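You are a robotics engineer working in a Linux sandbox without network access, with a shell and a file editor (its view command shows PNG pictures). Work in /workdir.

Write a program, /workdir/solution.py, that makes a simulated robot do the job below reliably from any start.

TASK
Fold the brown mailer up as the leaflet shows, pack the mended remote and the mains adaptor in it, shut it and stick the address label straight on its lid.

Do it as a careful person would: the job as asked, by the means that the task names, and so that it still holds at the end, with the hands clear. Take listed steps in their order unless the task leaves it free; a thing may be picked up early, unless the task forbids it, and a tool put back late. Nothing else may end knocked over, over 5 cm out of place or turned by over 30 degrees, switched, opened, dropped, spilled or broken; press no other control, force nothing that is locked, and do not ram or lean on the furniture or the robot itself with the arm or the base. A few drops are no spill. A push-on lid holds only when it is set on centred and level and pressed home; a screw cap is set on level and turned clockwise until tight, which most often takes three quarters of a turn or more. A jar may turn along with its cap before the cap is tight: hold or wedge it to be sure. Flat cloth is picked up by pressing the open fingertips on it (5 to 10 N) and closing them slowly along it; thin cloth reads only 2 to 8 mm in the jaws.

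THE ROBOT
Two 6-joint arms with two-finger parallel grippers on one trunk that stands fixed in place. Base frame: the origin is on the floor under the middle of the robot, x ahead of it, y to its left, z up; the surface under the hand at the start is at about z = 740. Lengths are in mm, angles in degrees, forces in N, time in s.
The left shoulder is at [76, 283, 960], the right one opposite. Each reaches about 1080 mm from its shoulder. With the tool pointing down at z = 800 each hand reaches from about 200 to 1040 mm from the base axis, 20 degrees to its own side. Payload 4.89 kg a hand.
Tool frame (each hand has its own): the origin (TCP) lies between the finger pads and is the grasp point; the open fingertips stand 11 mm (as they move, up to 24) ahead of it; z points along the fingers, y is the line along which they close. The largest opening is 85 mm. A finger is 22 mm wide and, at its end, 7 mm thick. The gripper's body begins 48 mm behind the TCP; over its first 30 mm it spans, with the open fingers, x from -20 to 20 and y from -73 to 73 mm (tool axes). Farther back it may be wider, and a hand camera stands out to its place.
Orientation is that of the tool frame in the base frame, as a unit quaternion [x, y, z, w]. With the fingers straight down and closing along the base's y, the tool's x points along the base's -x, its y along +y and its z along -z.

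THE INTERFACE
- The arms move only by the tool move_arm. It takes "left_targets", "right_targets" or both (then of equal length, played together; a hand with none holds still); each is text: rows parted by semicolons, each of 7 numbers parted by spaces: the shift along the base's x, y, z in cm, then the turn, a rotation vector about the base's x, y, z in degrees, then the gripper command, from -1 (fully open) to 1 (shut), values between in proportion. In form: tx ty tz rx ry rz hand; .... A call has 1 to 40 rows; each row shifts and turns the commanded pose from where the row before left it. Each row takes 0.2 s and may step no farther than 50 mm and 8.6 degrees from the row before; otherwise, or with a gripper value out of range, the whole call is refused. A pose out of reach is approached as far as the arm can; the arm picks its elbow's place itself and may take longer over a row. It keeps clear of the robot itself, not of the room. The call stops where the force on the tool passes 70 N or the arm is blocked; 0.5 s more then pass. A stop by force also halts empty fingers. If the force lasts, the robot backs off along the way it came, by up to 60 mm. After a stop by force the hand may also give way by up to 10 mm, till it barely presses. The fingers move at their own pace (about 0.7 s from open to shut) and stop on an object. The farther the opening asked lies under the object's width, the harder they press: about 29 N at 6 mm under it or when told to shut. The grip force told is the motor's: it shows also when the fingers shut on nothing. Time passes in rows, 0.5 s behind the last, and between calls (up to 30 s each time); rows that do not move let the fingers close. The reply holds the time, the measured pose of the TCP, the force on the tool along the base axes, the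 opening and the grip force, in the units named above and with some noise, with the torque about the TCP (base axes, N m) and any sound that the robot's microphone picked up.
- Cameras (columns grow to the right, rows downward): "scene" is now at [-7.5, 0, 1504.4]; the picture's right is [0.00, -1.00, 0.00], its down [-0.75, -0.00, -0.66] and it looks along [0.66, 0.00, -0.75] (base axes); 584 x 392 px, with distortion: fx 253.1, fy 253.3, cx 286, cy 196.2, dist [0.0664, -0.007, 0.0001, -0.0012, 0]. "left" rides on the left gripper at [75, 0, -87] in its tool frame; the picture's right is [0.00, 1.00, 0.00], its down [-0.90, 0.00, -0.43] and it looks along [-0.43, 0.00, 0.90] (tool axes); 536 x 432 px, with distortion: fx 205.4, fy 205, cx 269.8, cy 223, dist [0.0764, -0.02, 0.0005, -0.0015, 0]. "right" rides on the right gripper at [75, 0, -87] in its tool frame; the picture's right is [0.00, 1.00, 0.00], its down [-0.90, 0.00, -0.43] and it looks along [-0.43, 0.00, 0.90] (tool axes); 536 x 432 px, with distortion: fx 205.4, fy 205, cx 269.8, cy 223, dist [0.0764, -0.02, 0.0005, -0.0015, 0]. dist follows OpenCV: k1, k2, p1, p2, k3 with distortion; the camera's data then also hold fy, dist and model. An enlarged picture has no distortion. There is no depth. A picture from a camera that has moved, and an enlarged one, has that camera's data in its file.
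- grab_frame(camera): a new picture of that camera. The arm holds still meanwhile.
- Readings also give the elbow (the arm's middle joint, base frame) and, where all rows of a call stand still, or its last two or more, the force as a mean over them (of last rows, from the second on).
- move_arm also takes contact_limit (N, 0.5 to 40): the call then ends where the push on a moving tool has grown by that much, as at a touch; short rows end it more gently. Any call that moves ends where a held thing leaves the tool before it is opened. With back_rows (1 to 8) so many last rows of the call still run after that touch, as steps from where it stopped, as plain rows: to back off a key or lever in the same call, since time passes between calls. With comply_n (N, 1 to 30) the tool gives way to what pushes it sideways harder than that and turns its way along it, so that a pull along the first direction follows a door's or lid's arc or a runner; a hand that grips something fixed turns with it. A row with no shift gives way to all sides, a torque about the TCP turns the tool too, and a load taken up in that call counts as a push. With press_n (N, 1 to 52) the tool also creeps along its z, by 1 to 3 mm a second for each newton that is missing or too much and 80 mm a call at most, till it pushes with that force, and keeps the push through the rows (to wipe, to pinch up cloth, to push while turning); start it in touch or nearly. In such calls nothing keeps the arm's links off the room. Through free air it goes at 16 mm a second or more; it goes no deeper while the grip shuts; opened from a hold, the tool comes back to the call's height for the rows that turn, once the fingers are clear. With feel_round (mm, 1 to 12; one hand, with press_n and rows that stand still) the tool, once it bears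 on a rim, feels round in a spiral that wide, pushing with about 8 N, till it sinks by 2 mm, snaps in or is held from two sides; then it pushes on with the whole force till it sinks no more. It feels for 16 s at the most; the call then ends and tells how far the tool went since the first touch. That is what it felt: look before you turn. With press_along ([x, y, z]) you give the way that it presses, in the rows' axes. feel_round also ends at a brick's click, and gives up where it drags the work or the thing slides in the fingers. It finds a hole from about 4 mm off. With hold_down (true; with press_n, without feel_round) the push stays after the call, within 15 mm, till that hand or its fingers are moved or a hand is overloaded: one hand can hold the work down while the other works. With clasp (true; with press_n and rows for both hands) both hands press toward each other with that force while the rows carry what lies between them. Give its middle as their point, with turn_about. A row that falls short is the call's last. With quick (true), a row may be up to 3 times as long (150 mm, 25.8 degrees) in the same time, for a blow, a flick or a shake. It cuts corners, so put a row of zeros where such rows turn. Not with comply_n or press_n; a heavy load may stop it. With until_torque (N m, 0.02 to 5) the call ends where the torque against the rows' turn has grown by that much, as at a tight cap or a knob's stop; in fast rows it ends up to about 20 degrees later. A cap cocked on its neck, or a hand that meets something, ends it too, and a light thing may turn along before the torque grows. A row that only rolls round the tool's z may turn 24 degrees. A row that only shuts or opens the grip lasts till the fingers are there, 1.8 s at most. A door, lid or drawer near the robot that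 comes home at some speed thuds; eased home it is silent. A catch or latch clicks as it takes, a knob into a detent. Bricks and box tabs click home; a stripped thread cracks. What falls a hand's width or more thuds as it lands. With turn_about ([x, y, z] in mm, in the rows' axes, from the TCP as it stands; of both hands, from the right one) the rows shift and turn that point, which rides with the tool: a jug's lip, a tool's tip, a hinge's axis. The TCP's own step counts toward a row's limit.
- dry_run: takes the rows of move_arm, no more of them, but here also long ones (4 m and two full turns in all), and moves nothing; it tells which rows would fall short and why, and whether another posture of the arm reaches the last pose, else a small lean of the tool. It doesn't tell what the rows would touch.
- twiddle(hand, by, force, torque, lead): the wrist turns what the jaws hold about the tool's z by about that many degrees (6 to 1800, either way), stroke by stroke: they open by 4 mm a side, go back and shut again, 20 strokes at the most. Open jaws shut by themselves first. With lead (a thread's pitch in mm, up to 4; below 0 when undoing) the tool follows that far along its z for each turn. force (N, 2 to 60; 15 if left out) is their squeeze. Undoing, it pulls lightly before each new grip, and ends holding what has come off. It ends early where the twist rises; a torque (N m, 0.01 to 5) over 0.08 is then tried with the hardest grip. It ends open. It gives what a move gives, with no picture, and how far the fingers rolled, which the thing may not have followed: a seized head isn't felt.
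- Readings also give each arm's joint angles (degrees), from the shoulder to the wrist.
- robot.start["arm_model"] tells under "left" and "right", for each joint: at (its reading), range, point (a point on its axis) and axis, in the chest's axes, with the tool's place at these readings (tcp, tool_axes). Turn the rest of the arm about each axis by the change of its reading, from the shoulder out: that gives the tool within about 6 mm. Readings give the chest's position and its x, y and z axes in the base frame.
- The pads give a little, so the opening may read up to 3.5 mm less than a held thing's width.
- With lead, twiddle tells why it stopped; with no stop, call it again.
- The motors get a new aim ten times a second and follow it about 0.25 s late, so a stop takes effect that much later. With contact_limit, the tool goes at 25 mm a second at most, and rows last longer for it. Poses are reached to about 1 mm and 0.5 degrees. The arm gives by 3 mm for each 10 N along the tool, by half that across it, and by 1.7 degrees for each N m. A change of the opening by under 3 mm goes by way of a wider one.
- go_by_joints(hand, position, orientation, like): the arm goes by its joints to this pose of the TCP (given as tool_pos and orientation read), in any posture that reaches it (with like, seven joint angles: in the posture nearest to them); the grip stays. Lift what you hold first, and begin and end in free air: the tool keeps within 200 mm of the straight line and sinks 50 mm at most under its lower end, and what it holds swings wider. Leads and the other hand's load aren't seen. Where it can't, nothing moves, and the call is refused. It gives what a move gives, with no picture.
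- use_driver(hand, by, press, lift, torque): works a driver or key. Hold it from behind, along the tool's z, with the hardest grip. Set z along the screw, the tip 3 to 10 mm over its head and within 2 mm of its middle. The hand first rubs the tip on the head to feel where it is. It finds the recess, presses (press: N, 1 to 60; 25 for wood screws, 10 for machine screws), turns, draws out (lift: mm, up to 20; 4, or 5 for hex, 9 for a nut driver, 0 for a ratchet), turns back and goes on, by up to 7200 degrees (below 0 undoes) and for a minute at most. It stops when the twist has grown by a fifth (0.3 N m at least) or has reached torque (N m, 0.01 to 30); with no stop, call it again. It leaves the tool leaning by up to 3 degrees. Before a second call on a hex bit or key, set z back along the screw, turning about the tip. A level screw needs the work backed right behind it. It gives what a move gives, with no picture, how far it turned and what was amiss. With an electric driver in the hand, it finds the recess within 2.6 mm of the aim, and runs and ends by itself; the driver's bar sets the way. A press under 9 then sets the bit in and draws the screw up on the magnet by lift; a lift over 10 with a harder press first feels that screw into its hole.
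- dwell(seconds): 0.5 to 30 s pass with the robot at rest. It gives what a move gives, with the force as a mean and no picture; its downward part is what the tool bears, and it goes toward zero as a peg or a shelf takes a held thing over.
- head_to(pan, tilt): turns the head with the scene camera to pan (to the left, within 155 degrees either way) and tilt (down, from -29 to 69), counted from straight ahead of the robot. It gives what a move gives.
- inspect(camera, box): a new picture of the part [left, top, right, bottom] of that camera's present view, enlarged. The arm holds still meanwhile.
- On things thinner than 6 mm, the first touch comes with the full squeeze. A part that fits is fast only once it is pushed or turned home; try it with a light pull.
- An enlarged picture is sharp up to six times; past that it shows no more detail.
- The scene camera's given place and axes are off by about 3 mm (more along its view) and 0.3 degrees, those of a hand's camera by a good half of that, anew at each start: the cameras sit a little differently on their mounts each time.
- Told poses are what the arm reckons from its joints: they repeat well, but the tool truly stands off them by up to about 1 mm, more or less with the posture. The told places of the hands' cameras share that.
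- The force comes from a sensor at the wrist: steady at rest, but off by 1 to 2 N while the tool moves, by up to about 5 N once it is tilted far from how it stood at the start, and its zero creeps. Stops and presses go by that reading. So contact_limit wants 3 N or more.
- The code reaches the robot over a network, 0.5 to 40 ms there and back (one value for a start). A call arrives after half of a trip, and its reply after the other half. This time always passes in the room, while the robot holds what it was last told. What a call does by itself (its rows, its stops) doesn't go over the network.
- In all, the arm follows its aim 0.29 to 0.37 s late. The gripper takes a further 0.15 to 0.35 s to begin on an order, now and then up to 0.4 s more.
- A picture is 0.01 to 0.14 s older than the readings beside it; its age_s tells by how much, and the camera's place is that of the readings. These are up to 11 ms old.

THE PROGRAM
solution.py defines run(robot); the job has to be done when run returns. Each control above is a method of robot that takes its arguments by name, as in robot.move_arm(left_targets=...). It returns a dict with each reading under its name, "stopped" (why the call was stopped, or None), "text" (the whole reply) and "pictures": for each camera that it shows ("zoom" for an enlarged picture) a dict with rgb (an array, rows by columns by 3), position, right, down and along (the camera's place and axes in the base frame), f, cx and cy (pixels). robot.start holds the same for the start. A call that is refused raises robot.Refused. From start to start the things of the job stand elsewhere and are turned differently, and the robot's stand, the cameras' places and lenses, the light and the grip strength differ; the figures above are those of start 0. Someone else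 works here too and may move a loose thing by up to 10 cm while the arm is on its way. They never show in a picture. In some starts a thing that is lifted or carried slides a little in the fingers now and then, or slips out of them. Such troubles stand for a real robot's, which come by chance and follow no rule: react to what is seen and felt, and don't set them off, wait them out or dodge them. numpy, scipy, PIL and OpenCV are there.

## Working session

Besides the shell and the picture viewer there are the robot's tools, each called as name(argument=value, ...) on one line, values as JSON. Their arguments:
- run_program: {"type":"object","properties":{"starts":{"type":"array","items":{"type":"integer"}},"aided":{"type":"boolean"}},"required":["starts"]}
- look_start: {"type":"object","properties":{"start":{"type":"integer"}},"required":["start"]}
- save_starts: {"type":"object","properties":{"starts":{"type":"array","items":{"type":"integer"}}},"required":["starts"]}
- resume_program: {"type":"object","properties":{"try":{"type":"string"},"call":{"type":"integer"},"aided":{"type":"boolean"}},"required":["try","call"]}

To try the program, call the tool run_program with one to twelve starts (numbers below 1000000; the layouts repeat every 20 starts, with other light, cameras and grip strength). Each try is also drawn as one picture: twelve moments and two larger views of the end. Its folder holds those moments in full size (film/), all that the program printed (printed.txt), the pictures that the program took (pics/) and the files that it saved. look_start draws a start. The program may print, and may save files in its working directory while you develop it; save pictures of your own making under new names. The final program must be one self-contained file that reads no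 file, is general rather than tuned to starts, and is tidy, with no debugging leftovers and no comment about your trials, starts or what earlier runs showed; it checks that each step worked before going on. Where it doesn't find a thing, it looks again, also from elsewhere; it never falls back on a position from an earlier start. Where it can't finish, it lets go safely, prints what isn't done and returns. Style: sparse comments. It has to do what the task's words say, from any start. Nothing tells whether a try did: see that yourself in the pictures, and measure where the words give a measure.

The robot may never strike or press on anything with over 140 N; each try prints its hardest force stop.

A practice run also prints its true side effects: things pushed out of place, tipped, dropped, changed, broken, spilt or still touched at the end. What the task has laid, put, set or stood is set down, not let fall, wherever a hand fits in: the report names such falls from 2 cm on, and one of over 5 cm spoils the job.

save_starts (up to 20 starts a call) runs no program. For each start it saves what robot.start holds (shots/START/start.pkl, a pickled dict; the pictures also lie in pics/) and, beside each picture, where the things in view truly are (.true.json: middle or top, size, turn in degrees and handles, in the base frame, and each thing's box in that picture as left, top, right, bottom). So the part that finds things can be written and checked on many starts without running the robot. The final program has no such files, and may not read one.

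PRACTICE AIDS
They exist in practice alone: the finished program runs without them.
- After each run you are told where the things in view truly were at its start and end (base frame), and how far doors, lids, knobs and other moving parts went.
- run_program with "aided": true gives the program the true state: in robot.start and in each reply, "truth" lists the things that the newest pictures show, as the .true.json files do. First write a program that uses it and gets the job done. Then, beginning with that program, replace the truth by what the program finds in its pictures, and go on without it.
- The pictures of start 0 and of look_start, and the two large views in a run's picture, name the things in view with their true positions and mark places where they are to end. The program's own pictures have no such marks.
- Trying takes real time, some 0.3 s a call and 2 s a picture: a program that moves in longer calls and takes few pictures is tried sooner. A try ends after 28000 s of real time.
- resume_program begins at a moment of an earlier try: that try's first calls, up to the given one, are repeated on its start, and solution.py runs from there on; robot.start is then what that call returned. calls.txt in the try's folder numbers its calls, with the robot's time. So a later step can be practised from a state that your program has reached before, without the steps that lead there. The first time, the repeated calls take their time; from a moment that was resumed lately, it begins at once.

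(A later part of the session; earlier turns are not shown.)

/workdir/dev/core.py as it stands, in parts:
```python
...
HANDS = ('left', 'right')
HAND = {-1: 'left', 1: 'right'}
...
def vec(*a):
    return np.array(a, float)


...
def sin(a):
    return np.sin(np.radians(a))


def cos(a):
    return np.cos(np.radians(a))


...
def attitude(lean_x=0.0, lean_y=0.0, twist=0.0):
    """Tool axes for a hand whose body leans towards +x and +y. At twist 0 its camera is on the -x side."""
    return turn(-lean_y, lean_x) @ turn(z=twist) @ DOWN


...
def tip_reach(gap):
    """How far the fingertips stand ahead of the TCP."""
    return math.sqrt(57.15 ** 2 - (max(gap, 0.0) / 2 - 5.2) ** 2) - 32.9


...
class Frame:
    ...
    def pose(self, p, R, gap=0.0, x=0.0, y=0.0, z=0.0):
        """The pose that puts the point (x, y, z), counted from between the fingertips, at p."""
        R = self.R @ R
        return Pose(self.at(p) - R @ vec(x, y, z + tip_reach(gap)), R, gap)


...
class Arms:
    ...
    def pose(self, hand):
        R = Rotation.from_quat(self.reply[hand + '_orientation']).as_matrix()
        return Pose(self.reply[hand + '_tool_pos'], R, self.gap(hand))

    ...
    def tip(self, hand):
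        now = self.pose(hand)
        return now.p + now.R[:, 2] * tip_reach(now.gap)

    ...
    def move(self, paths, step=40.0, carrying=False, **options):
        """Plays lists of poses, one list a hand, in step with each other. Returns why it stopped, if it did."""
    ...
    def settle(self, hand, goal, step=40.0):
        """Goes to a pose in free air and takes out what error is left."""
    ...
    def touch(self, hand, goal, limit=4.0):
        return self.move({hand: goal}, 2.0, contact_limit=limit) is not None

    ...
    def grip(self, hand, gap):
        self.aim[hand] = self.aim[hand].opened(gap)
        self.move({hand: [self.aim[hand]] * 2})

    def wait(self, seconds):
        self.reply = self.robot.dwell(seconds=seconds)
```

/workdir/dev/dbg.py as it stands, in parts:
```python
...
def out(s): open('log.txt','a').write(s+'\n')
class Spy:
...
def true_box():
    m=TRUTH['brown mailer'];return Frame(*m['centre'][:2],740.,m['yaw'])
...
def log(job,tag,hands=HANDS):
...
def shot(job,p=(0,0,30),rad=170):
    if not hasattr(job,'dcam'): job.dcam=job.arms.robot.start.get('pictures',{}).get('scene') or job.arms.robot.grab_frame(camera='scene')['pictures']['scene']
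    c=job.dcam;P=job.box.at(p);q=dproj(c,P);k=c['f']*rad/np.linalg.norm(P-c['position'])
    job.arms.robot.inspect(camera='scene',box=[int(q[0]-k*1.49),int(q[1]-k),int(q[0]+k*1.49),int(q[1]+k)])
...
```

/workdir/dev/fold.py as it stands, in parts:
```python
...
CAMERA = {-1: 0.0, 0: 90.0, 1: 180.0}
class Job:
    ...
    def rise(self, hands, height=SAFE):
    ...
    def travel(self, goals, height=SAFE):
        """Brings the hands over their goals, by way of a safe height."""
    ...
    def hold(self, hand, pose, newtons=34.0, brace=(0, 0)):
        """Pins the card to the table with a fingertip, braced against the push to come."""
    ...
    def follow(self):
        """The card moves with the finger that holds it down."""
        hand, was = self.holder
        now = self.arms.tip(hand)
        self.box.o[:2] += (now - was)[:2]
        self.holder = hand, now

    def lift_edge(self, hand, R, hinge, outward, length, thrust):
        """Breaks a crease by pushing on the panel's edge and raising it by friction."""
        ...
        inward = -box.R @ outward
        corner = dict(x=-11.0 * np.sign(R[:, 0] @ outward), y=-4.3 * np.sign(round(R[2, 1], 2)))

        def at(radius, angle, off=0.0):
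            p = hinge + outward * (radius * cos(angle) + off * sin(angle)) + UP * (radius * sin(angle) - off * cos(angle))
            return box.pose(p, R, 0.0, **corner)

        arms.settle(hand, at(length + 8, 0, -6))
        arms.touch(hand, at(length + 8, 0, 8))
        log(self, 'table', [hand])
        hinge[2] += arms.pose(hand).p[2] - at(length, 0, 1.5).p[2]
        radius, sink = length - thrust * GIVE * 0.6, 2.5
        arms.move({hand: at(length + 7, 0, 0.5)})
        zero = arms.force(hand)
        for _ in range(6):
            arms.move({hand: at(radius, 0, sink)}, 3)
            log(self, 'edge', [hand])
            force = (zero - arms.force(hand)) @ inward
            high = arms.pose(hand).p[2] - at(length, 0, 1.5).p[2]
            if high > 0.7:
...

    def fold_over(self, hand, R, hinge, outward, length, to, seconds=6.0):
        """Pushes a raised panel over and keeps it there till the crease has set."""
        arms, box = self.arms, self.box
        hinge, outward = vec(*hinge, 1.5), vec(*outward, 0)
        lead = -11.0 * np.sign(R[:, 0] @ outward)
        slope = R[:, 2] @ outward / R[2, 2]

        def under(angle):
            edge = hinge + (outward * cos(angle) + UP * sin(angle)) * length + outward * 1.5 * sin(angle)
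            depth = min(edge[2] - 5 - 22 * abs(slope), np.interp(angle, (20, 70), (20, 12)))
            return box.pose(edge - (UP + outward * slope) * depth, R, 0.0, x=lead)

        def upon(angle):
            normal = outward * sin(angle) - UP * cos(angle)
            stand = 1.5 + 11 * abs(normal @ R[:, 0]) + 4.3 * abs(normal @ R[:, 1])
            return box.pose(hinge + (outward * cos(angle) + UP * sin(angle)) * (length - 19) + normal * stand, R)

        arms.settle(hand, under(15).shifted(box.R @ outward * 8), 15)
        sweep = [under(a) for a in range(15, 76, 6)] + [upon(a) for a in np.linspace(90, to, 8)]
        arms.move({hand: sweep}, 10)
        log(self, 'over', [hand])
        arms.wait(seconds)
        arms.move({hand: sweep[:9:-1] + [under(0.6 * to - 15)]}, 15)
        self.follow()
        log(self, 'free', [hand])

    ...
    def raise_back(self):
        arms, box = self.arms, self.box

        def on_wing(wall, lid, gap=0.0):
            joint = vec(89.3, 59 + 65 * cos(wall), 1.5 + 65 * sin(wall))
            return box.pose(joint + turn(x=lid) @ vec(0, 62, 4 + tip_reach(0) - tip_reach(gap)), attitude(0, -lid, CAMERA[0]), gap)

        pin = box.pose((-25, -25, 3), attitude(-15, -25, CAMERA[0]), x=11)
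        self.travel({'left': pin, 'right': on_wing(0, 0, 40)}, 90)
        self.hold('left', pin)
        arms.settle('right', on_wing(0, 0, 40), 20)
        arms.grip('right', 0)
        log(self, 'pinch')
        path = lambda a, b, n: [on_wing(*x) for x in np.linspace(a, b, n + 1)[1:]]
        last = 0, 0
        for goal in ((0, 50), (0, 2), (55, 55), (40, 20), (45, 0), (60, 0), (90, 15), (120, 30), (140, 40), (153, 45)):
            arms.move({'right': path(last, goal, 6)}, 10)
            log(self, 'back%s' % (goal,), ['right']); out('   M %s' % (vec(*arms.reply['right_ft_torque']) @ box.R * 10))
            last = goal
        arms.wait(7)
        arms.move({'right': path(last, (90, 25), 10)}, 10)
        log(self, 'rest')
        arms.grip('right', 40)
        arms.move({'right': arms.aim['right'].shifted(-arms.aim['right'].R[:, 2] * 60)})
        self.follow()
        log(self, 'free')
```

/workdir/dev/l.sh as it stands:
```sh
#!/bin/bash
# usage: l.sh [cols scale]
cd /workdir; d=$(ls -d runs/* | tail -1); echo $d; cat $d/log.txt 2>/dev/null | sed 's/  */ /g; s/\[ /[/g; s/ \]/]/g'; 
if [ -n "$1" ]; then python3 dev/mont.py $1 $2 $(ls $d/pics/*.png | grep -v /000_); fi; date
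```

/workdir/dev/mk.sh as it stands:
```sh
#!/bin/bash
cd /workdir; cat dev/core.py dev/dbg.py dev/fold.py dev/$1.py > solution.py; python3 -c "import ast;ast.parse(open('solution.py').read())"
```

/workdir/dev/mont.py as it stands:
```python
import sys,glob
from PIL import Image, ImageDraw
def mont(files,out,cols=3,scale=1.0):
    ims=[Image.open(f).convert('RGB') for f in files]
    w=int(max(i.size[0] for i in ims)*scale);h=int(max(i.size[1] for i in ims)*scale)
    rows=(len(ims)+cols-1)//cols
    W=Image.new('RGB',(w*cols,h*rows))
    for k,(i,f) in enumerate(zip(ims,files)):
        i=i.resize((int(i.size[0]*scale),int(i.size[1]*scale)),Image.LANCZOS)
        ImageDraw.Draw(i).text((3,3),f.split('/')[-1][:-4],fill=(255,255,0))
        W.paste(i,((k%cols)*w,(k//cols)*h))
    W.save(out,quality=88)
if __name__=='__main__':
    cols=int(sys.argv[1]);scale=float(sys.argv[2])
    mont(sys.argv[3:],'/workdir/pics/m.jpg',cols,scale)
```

```bash
cd /workdir; dev/l.sh 1 1
```

```text
runs/023_start0
 travel 1 enough -5
hold #8 t138 l[-25.1 -14.2 7.1] F[-3 -6 34] box[0.4 -0.1]+0/0 LLidw=94 RLidw=94 T=100
pinch #11 t143 l[-25.1 -14.1 7.1] F[-3 -5 33] r[89. 186.5 5.] F[1 1 0] g3.2 box[0.4 -0.1]+0/0 RLidw=90
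back(0, 50) #12 t146 r[89.2 162.9 52.3] F[1 6 2] g3.2 box[0.4 -0.1]+0/0 Lid=47 bW=2
 M [2. 2.3 3.5]
back(0, 2) #13 t149 r[89.6 186.1 5.8] F[1 0 -1] g2.8 box[0.4 -0.1]+0/0 Lid=0 bW=0
 M [1. -1.1 0.]
back(55, 55) #14 t153 r[89.4 129.9 106.7] F[1 4 -4] g2.8 box[0.4 -0.1]+0/0 Lid=4 bW=52
 M [4.9 2.1 3.3]
back(40, 20) #15 t155 r[89.3 167.4 67.5] F[3 4 -1] g3.2 box[0.4 -0.1]+0/0 Lid=-14 bW=37
 M [4.3 0.1 0.8]
back(45, 0) #16 t157 r[89.4 170.6 52.2] F[1 7 0] g2.8 box[0.4 -0.1]+0/0 Lid=-35 bW=39
 M [5.8 -1.3 0.3]
back(60, 0) #17 t158 r[89.5 158.5 63.3] F[1 10 1] g2.8 box[0.4 -0.1]+0/0 Lid=-50 bW=54
 M [4.3 -0.6 0.2]
back(90, 15) #18 t160 r[89.7 120.4 90.4] F[3 6 6] g3.2 box[0.4 -0.1]+0/0 Lid=-68 bW=86
 M [1.6 0. 0.1]
back(120, 30) #19 t162 r[89.6 78.7 96.6] F[4 1 9] g3.2 box[0.4 -0.1]+0/0 Lid=-84 bW=117
 M [-0.7 0.1 0.4]
back(140, 40) #20 t164 r[89.6 54.4 91.] F[5 0 11] g3.2 box[0.4 -0.1]+0/0 LbE=-3 Lid=-94 RbE=-3 bW=137
 M [-1.9 -0.2 0.3]
back(153, 45) #21 t166 r[89.4 43.7 84.5] F[6 2 15] g2.8 box[0.4 -0.1]+0/0 LbE=-28 Lid=-100 RbE=-28 bW=147
 M [0.7 1.1 1.5]
rest #23 t176 l[-25.2 -13.9 7.1] F[-3 -5 34] r[89.4 113.4 97.5] F[2 1 4] g2.8 box[0.4 -0.1]+0/0 LbE=-18 Lid=-63 RbE=-18 bW=90
free #25 t179 l[-25.1 -14.2 7.1] F[-3 -3 34] r[89.2 87.5 151.8] F[1 0 -1] g40.0 box[0.5 -0.5]+0/0 bW=80
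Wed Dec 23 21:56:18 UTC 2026
```

View /workdir/pics/m.jpg

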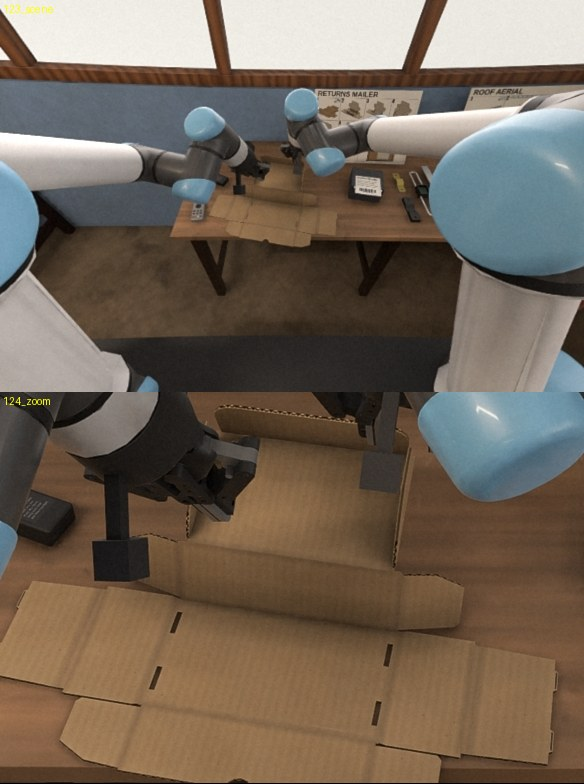

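```bash
cd /workdir; python3 - <<'EOF'
s=open('dev/fold.py').read()
s=s.replace("""        arms.touch(hand, at(length + 8, 0, 8))
        log(self, 'table', [hand])
        hinge[2] += arms.pose(hand).p[2] - at(length, 0, 1.5).p[2]
""","""        if arms.touch(hand, at(length + 8, 0, 7)):
            hinge[2] += arms.pose(hand).p[2] - at(length, 0, 1.5).p[2]
        log(self, 'table', [hand])
""")
s=s.replace("length, to, seconds=6.0):","length, to, seconds=6.0, thick=0.0):")
s=s.replace("stand = 1.5 + 11","stand = 1.5 + thick * sin(angle / 2) ** 2 + 11")
s=s.replace("(140, 40), (153, 45)):","(140, 40), (155, 47)):")
s+='''
    def raise_front(self):
        box = self.box
        R = attitude(-15, 2, CAMERA[0])
        pin = box.pose((48, 20, 3), attitude(22, 0, CAMERA[1]), x=11)
        self.travel({'left': box.pose((22, -143, 0), R), 'right': pin})
        self.hold('right', pin, 38, (0, -9))
        self.lift_edge('left', R, (22, -59), (0, -1), 65, 15)
        self.fold_over('left', attitude(-20, -12, CAMERA[0]), (-35, -59), (0, -1), 65, 149)

    def pin_base(self, side):
        return self.box.pose((-40 * side, 0, 3), attitude(-22 * side, 0, CAMERA[-side]), x=11)

    def fold_ear(self, side, end):
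        arms, box, hand = self.arms, self.box, HAND[side]
        up, inner = vec(0, end * cos(85), sin(85)), vec(0, -end * sin(85), cos(85))

        def on_ear(angle, gap=0.0, height=34.0):
            along = vec(side * cos(angle), 0, 0) + inner * sin(angle)
            twist = 90 + side * end * (90 - angle)
            p = vec(97.4 * side, 59 * end, 1.5) + along * 45 + up * (height + tip_reach(0) - tip_reach(gap))
            return box.pose(p, attitude(0, 5 * end, twist), gap)

        self.travel({hand: on_ear(-8, 55)}, 85 if end < 0 else 110)
        arms.settle(hand, on_ear(-8, 55), 20)
        arms.grip(hand, 0)
        log(self, 'ear', [hand])
        for a, b in ((-8, 50), (50, 100), (100, 130), (130, 150)):
            arms.move({hand: [on_ear(x) for x in np.linspace(a, b, 8)]}, 12)
            log(self, 'ear%d' % b, [hand])
        arms.wait(6)
        arms.move({hand: [on_ear(a) for a in np.linspace(150, 88, 9)]})
        arms.grip(hand, 24)
        arms.move({hand: on_ear(88, 24, 85)})
        self.follow()
        log(self, 'free', [hand])

    def curl_side(self, side):
        box, hand = self.box, HAND[side]
        R = attitude(-2 * side, 0, CAMERA[side])
        self.travel({hand: box.pose((254 * side, 0, 0), R)}, 85)
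        self.lift_edge(hand, R, (169 * side, 0), (side, 0), 66, 9)
        self.fold_over(hand, attitude(8 * side, 0, CAMERA[side]), (169 * side, 0), (side, 0), 66, 172, thick=6.5)
'''
open('dev/fold.py','w').write(s)
EOF
cat > dev/e7.py <<'EOF'
def run(robot):
    job=Job(Spy(robot));a=job.arms;job.box=b=true_box()
    for h in HANDS: a.aim[h].gap=0
    try:
        job.raise_front()
        job.travel({'left':job.pin_base(1),'right':b.pose((145,-59,0),attitude(0,0,0))})
        job.hold('left',job.pin_base(1),26,(4,0))
        job.fold_ear(1,-1);job.fold_ear(1,1)
        job.curl_side(1)
    except Trouble as e: out(str(e))
    job.rise(['right'],150);shot(job,(60,0,30),130)
EOF
dev/mk.sh e7; tail -4 runs/023_start0/calls.txt
```

```text
94 180.5 s move_arm
95 182.1 s move_arm
96 182.1 s grab_frame
97 182.1 s inspect
```

resume_program(try="023_start0", call=95, aided=true)

```text
start 0: the program ran to its end; ended at 328 s after 67 calls; force stops 0; side effects: px mailer is still touched; picture: runs/024_start0/film.png
truly, at the start (base frame, mm): brown mailer middle [606.0, 53.0, 741.0], turned -104.0 degrees; mended remote middle [622.0, 327.0, 748.0], turned -84.0 degrees; brown mailer inside top [610.0, 52.0, 743.0], turned -104.0 degrees; mains adaptor middle [760.0, 282.0, 751.0], turned -24.0 degrees; address label middle [665.0, -315.0, 815.0], turned -101.0 degrees; brown mailer right inner wall middle [556.0, -146.0, 741.0], turned to 0.0 degrees (shut 90.0, open 0.0); brown mailer right wall top middle [565.0, -111.0, 741.0], turned to 0.0 degrees (shut 90.0, open 0.0); brown mailer right outer wall middle [573.0, -77.0, 741.0], turned to -0.0 degrees (shut 90.0, open 0.0); brown mailer right back ear middle [663.0, -89.0, 741.0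], turned to 0.0 degrees (shut 90.0, open 0.0); label feeder middle [701.0, -322.0, 777.0], turned -101.0 degrees; brown mailer right front ear middle [488.0, -45.0, 741.0], turned to -0.0 degrees (shut 90.0, open 0.0); brown mailer right lid wing middle [755.0, -101.0, 741.0], turned to 0.0 degrees (shut 90.0, open 0.0); brown mailer left front ear middle [548.0, 195.0, 741.0], turned to -0.0 degrees (shut 90.0, open 0.0); brown mailer left inner wall middle [655.0, 252.0, 741.0], turned to 0.0 degrees (shut 90.0, open 0.0); brown mailer back wall middle [695.0, 31.0, 741.0], turned to -0.0 degrees (shut 90.0, open 0.0); brown mailer left wall top middle [647.0, 217.0, 741.0], turned to 0.0 degrees (shut 90.0, open 0.0)
truly, at the end (base frame, mm): brown mailer middle [586.0, 44.0, 741.0], turned -101.0 degrees; mended remote middle [622.0, 327.0, 748.0], turned -84.0 degrees; brown mailer inside top [590.0, 43.0, 743.0], turned -101.0 degrees; address label middle [665.0, -315.0, 815.0], turned -101.0 degrees; brown mailer front wall middle [526.0, 56.0, 774.0], turned to 84.7 degrees (shut 90.0, open 0.0); brown mailer back wall middle [650.0, 31.0, 774.0], turned to 79.6 degrees (shut 90.0, open 0.0); brown mailer left outer wall middle [612.0, 175.0, 742.0], turned to 0.0 degrees (shut 90.0, open 0.0); brown mailer left front ear middle [545.0, 178.0, 772.0], turned to -9.9 degrees (shut 90.0, open 0.0); brown mailer left back ear middle [681.0, 150.0, 771.0], turned to -18.0 degrees (shut 90.0, open 0.0); brown mailer left wall top middle [619.0, 210.0, 742.0], turned to -0.0 degrees (shut 90.0, open 0.0); brown mailer right inner wall middle [554.0, -122.0, 774.0], turned to 91.6 degrees (shut 90.0, open 0.0); brown mailer right front ear middle [533.0, -46.0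, 775.0], turned to 88.4 degrees (shut 90.0, open 0.0); brown mailer lid middle [709.0, 20.0, 824.0], turned to -60.6 degrees (shut 90.0, open 0.0); brown mailer right back ear middle [606.0, -60.0, 777.0], turned to 87.8 degrees (shut 90.0, open 0.0); brown mailer left lid wing middle [719.0, 108.0, 847.0], turned to 93.4 degrees (shut 90.0, open 0.0); brown mailer right lid wing middle [685.0, -66.0, 847.0], turned to 90.2 degrees (shut 90.0, open 0.0)
truly, parts that move: brown mailer right inner wall turns from 90 (shut) to 0 (open) degrees: 0 at the start, 0 to 154.5 on the way, 91.6 at the end; brown mailer right wall top turns from 90 (shut) to 0 (open) degrees: 0 at the start, 0 to 15.5 on the way, 4.7 at the end; brown mailer right outer wall turns from 90 (shut) to 0 (open) degrees: -0 at the start, -0 to -0 on the way, 0 at the end; brown mailer right back ear turns from 90 (shut) to 0 (open) degrees: 0 at the start, -37.7 to 150.5 on the way, 87.8 at the end; brown mailer right front ear turns from 90 (shut) to 0 (open) degrees: -0 at the start, -23.7 to 150.1 on the way, 88.4 at the end; brown mailer right lid wing turns from 90 (shut) to 0 (open) degrees: 0 at the start, 0 to 94.1 on the way, 90.2 at the end; brown mailer left front ear turns from 90 (shut) to 0 (open) degrees: -0 at the start, -23.7 to -0 on the way, -9.9 at the end; brown mailer left inner wall turns from 90 (shut) to 0 (open) degrees: 0 at the start, 0 to 0 on the way, -0 at the end
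```

```bash
cd /workdir; dev/l.sh; python3 dev/mont.py 1 1 $(ls $(ls -d runs/* | tail -1)/pics/*.png | tail -1)
```

```text
runs/024_start0
 travel 0 enough 25
hold #7 t194 r[38. 20.4 6.7] F[2 0 38] box[-0. -0.2]+0/0 LLidw=94 LbE=-18 Lid=-63 RLidw=90 RbE=-18 T=100 bW=80
table #10 t198 l[26.5 -142.8 -4.6] F[-1 1 0] box[-0. -0.2]+0/0 
edge #12 t200 l[26.4 -135.1 0.1] F[0 -7 3] box[-0. -0.2]+0/0 
edge #13 t201 l[26.4 -135. -0.1] F[-2 -13 5] box[-0. -0.2]+0/0 
up #14 t204 l[26.4 -120.7 41.8] F[-1 -11 5] r[38. 20.1 6.7] F[2 1 37] box[-0. -0.6]+0/0 fW=40
over #17 t212 l[-34.5 -26.3 32.2] F[-2 -13 9] box[-0.4 1.3]-1/0 LfE=-16 RfE=-16 fW=143
free #19 t221 l[-34.6 -86. 49.4] F[-1 1 -1] box[-0.4 0.6]-1/0 LfE=-10 RfE=-10 fW=85
 travel 0 enough 25
hold #28 t237 l[-29.9 -0.1 6.3] F[-3 -4 25] box[0.2 -2.4]-1/0 
 travel 0 enough 25
ear #32 t242 r[142. -68.5 33.6] F[1 -3 0] g3.2 box[1. -1.2]-1/0 RfE=-7
ear50 #33 t245 r[126.7 -27.6 37.3] F[2 -1 -3] g3.2 box[0.8 -0.2]+0/0 RfE=51
ear100 #34 t248 r[89.5 -17.8 37.8] F[2 -1 -2] g2.8 box[0.8 -0.2]+0/0 RfE=100
ear130 #35 t250 r[68.6 -27.4 37.5] F[1 -2 0] g3.2 box[0.8 -0.2]+0/0 RfE=130
ear150 #36 t252 r[58.5 -39.5 36.2] F[2 -1 -1] g3.2 box[0.8 -0.2]+0/0 RfE=150
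free #40 t265 r[98.4 -23.1 90.] F[0 1 0] g23.9 box[0.4 -1.6]+0/0 RfE=88
 travel 0 enough 25
ear #44 t273 r[142.3 67.9 34.3] F[-1 -2 2] g3.2 box[0.4 -1.6]+0/0 RbE=-9 bW=84
ear50 #45 t276 r[126.8 26.5 38.] F[0 -3 2] g3.2 box[0.4 -1.6]+0/0 RbE=50
ear100 #46 t278 r[89.7 16.7 39.] F[1 -3 3] g2.8 box[0.4 -1.6]+0/0 RbE=100
ear130 #47 t281 r[68.2 27.3 38.3] F[0 -4 2] g2.8 box[0.4 -1.6]+0/0 Lid=-61 RbE=130
ear150 #48 t283 r[58.4 39.1 36.9] F[-1 -3 2] g3.2 near-6 box[0.4 -1.6]+0/0 RbE=150
free #52 t296 r[99.6 21.4 89.2] F[0 0 1] g23.9 box[0.2 -0.9]+0/0 RbE=88 bW=81
 travel 0 enough 25
table #56 t303 r[254.4 -0.8 0.8] F[0 0 1] box[0.2 -0.9]+0/0 
edge #58 t305 r[246.6 0.6 0.6] F[8 1 3] box[0.2 -0.9]+0/0 
up #59 t308 l[-30.6 -0.2 6.] F[-1 0 26] r[231.1 0.6 43.6] F[7 0 4] box[-0.5 -0.9]+0/0 RWt=16 RiW=25
over #62 t318 r[123.2 1.2 15.5] F[1 -2 2] box[-3.3 -1.5]+0/0 RWt=13 RiW=154
free #64 t327 r[183.6 1.1 52.4] F[1 0 0] box[-1.3 -1.5]+0/0 RWt=5 RiW=92
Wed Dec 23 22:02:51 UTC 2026
```

```bash
cd /workdir; cat >> dev/fold.py <<'EOF'

    def raise_side(self, side):
        box, hand = self.box, HAND[side]
        R = attitude(-2 * side, 0, CAMERA[side])
        self.travel({hand: box.pose((193 * side, 0, 0), R)}, 40)
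        self.lift_edge(hand, R, (100.9 * side, 0), (side, 0), 73, 9)
        self.fold_over(hand, attitude(8 * side, 0, CAMERA[side]), (100.9 * side, 0), (side, 0), 73, 91, 5)

    def lock_side(self, side):
        arms, box, hand = self.arms, self.box, HAND[side]

        def astride(angle, height, gap, clear=0.0):
            up, out = vec(side * cos(angle), 0, sin(angle)), vec(side * sin(angle), 0, -cos(angle))
            p = vec(100.9 * side, 0, 1.5) + up * height + out * (1.5 + clear - gap / 2)
            return box.pose(p, attitude(side * (90 - angle), 0, CAMERA[0]), gap)

        self.travel({hand: astride(55, 105, 66, 14)}, 110)
        arms.settle(hand, astride(55, 105, 66, 14))
        for path in ([astride(55, 64, 66, 14)], [astride(70, 62, 54, 2), astride(90, 60, 52)],
                     [astride(90, 48, 46), astride(90, 36, 36)], [astride(90, 27, 24)], [astride(90, 20, 14)], [astride(90, 20, 0, -5)] * 4):
            arms.move({hand: path}, 5)
            log(self, 'lock', [hand])
        shot(self, (90 * side, 0, 30), 70)
EOF
cat > dev/e7.py <<'EOF'
def run(robot):
    job=Job(Spy(robot));a=job.arms;job.box=b=true_box()
    for h in HANDS: a.aim[h].gap=0
    job.holder='left',a.tip('left')
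    try:
        job.raise_side(1);job.lock_side(1)
        a.grip('right',30);log(job,'open')
    except Trouble as e: out(str(e))
    job.rise(['right'],150);shot(job,(90,0,30),70)
EOF
dev/mk.sh e7; tail -5 runs/024_start0/calls.txt
```

```text
158 324.4 s dwell
159 327.2 s move_arm
160 328.4 s move_arm
161 328.4 s grab_frame
162 328.4 s inspect
```

```bash
cd /workdir; cat dev/core.py
```

```text
import math
import re

import cv2
import numpy as np
from scipy.spatial.transform import Rotation

HANDS = ('left', 'right')
HAND = {-1: 'left', 1: 'right'}
UP = np.array([0.0, 0.0, 1.0])
DOWN = np.diag([-1.0, 1.0, -1.0])


class Trouble(Exception):
    pass


def vec(*a):
    return np.array(a, float)


def unit(v):
    return np.asarray(v, float) / np.linalg.norm(v)


def sin(a):
    return np.sin(np.radians(a))


def cos(a):
    return np.cos(np.radians(a))


def wrap(a, period=360.0):
    return (a + period / 2) % period - period / 2


def turn(x=0.0, y=0.0, z=0.0):
    return Rotation.from_rotvec([x, y, z], degrees=True).as_matrix()


def rotvec(R):
    return Rotation.from_matrix(R).as_rotvec(degrees=True)


def attitude(lean_x=0.0, lean_y=0.0, twist=0.0):
    """Tool axes for a hand whose body leans towards +x and +y. At twist 0 its camera is on the -x side."""
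    return turn(-lean_y, lean_x) @ turn(z=twist) @ DOWN


def leans(R):
    body = -R[:, 2]
    side = math.hypot(body[0], body[1])
    lean = body[:2] / max(side, 1e-9) * math.degrees(math.atan2(side, body[2]))
    return vec(*lean, rotvec(attitude(*lean).T @ R)[2] * -1)


def tip_reach(gap):
    """How far the fingertips stand ahead of the TCP."""
    return math.sqrt(57.15 ** 2 - (max(gap, 0.0) / 2 - 5.2) ** 2) - 32.9


class Pose:
    def __init__(self, p, R, gap):
        self.p, self.R, self.gap = np.asarray(p, float), R, gap

    def shifted(self, d):
        return Pose(self.p + d, self.R, self.gap)

    def opened(self, gap):
        return Pose(self.p, self.R, gap)

    def toward(self, other, share):
        a, b = leans(self.R), leans(other.R)
        return Pose(self.p + (other.p - self.p) * share, attitude(*(a + (b - a) * share)),
                    self.gap + (other.gap - self.gap) * share)

    def row(self, to):
        grip = np.clip(1 - to.gap / 42.5, -1, 1)
        return ' '.join('%.4f' % v for v in (*(to.p - self.p) / 10, *rotvec(to.R @ self.R.T), grip))


class Frame:
    """A place on the table with a heading."""

    def __init__(self, x, y, z, yaw):
        self.o, self.yaw = vec(x, y, z), yaw

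    @property
    def R(self):
        return turn(z=self.yaw)

    def at(self, p):
        return self.o + np.asarray(p, float) @ self.R.T

    def local(self, p):
        return (np.asarray(p, float) - self.o) @ self.R

    def pose(self, p, R, gap=0.0, x=0.0, y=0.0, z=0.0):
        """The pose that puts the point (x, y, z), counted from between the fingertips, at p."""
        R = self.R @ R
        return Pose(self.at(p) - R @ vec(x, y, z + tip_reach(gap)), R, gap)


HAND_BALLS = np.array([(0, 45, -60, 24), (0, -45, -60, 24), (0, 0, -70, 30), (0, 0, -112, 40), (0, 0, -150, 42),
                       (0, 0, -195, 44), (0, 0, -242, 48), (0, 0, -268, 44), (82, 0, -98, 25), (50, 0, -105, 22),
                       (-33, 0, -102, 25)], float)


def balls(hand, pose):
    """The hand and its arm as rows of x, y, z, radius; None where the pose is out of reach."""
    side = 1 if hand == 'right' else -1
    base = vec(60, -420 * side, 960)
    wrist = pose.p - 242 * pose.R[:, 2]
    span = np.linalg.norm((wrist - base)[:2])
    if span < 200:
        return None
    heading = math.atan2(*(wrist - base)[1::-1]) - side * math.asin(134 / span)
    ahead = vec(math.cos(heading), math.sin(heading), 0)
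    across = side * np.cross(UP, ahead)
    link = side * unit(np.cross(pose.R[:, 2], across))
    knuckle = wrist - 100 * link
    x, z = (knuckle - base) @ ahead, (knuckle - base)[2]
    reach = math.hypot(x, z)
    if not 170 < reach < 808 or pose.R[:, 0] @ link > cos(12):
        return None
    rise = math.atan2(z, x) + math.acos((425 ** 2 + reach ** 2 - 392 ** 2) / (850 * reach))
    elbow = base + 425 * (ahead * math.cos(rise) + UP * math.sin(rise))
    fingers = [(0, k * (pose.gap / 2 + y), z, r) for k in (-1, 1) for y, z, r in ((3, 9, 14), (12, -20, 20))]
    local = np.vstack([fingers, HAND_BALLS])
    joints = [(*(wrist - k * link), 46) for k in (50, 100, 125)] + [(*(knuckle - k * across), 50) for k in (60, 127)]
    fore = [(*p, 46) for p in np.linspace(knuckle - 127 * across, elbow + 7 * across, 8)]
    upper = [(*p, 62) for p in np.linspace(elbow + 138 * across, base + 138 * across, 6)]
    return np.vstack([np.column_stack([pose.p + local[:, :3] @ pose.R.T, local[:, 3]]), joints, fore, upper])


def spacing(a, b):
    return (np.linalg.norm(a[:, None, :3] - b[None, :, :3], axis=2) - a[:, None, 3] - b[None, :, 3]).min()


class Arms:
    def __init__(self, robot):
        self.robot = robot
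        self.reply = robot.start
        self.aim = {h: self.pose(h) for h in HANDS}

    def pose(self, hand):
        R = Rotation.from_quat(self.reply[hand + '_orientation']).as_matrix()
        return Pose(self.reply[hand + '_tool_pos'], R, self.gap(hand))

    def gap(self, hand):
        return min(85.0, self.reply[hand + '_finger_gap'])

    def tip(self, hand):
        now = self.pose(hand)
        return now.p + now.R[:, 2] * tip_reach(now.gap)

    def force(self, hand):
        return vec(*self.reply[hand + '_wrist_force'])

    def sync(self, hand):
        self.aim[hand] = self.pose(hand).opened(self.aim[hand].gap)

    def _spread(self, paths, step):
        poses = {h: [self.aim[h]] for h in paths}
        for i in range(max(map(len, paths.values()))):
            legs = {h: (poses[h][-1], p[min(i, len(p) - 1)]) for h, p in paths.items()}
            n = math.ceil(max(max(np.linalg.norm(b.p - a.p) / step, 1,
                                  np.abs(leans(b.R) - leans(a.R)) @ (.75, .75, 1) / min(7.5, 2 + step / 2))
                              for a, b in legs.values()) - 1e-6)
            for h, (a, b) in legs.items():
                poses[h] += [a.toward(b, k / n) for k in range(1, n + 1)]
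        return poses

    def clearance(self, paths):
        """The least room between the arms along the paths; far below zero if a pose is out of reach."""
        poses = self._spread(paths, 25.0)
        least = np.inf
        for i in range(1, max(map(len, poses.values()))):
            pair = [balls(h, poses[h][i] if h in poses else self.aim[h]) for h in HANDS]
            if pair[0] is None or pair[1] is None:
                return -999.0
            least = min(least, spacing(*pair))
        return least

    def _play(self, paths, step, options):
        poses = self._spread(paths, step)
        for k in range(0, max(map(len, poses.values())) - 1, 40):
            targets = {h + '_targets': ';'.join(map(Pose.row, p[k:k + 40], p[k + 1:])) for h, p in poses.items()}
            self.reply = self.robot.move_arm(**targets, **options)
            stopped = self.reply['stopped']
            if stopped:
                row = re.search(r'row (\d+)', stopped)
                done = k + (int(row.group(1)) if row else 1)
                for h, p in poses.items():
                    self.aim[h] = self.pose(h).opened(p[done].gap)
                return stopped, {h: p[done:] for h, p in poses.items()}
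        self.aim.update({h: p[-1] for h, p in poses.items()})
        return None, None

    def move(self, paths, step=40.0, carrying=False, **options):
        """Plays lists of poses, one list a hand, in step with each other. Returns why it stopped, if it did."""
        paths = {h: p if isinstance(p, list) else [p] for h, p in paths.items()}
        for _ in range(4):
            stopped, paths = self._play(paths, step, options)
            if carrying or not stopped or 'left the tool' not in stopped:
                break
        if stopped and 'passed its limit' in stopped:
            raise Trouble('a hand ran into something')
        return stopped

    def settle(self, hand, goal, step=40.0):
        """Goes to a pose in free air and takes out what error is left."""
        stopped = self.move({hand: goal}, step)
        last = goal[-1] if isinstance(goal, list) else goal
        if not stopped and np.linalg.norm(self.pose(hand).p - last.p) > 0.9:
            self.sync(hand)
            self.move({hand: last})
        return stopped

    def touch(self, hand, goal, limit=4.0):
        return self.move({hand: goal}, 2.0, contact_limit=limit) is not None

    def push(self, hand, along, newtons, path=None, step=5.0, **options):
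        """Keeps a force along a direction, at rest or through a path."""
        stopped = self.move({hand: path or [self.aim[hand]] * 7}, step, press_n=newtons,
                            press_along=[float(v) for v in along], **options)
        now = self.pose(hand)
        give = 0.15 * (along + now.R[:, 2] * (now.R[:, 2] @ along))
        self.aim[hand] = Pose(now.p + give * newtons, self.aim[hand].R, self.aim[hand].gap)
        return stopped

    def grip(self, hand, gap):
        self.aim[hand] = self.aim[hand].opened(gap)
        self.move({hand: [self.aim[hand]] * 2})

    def wait(self, seconds):
        self.reply = self.robot.dwell(seconds=seconds)
```

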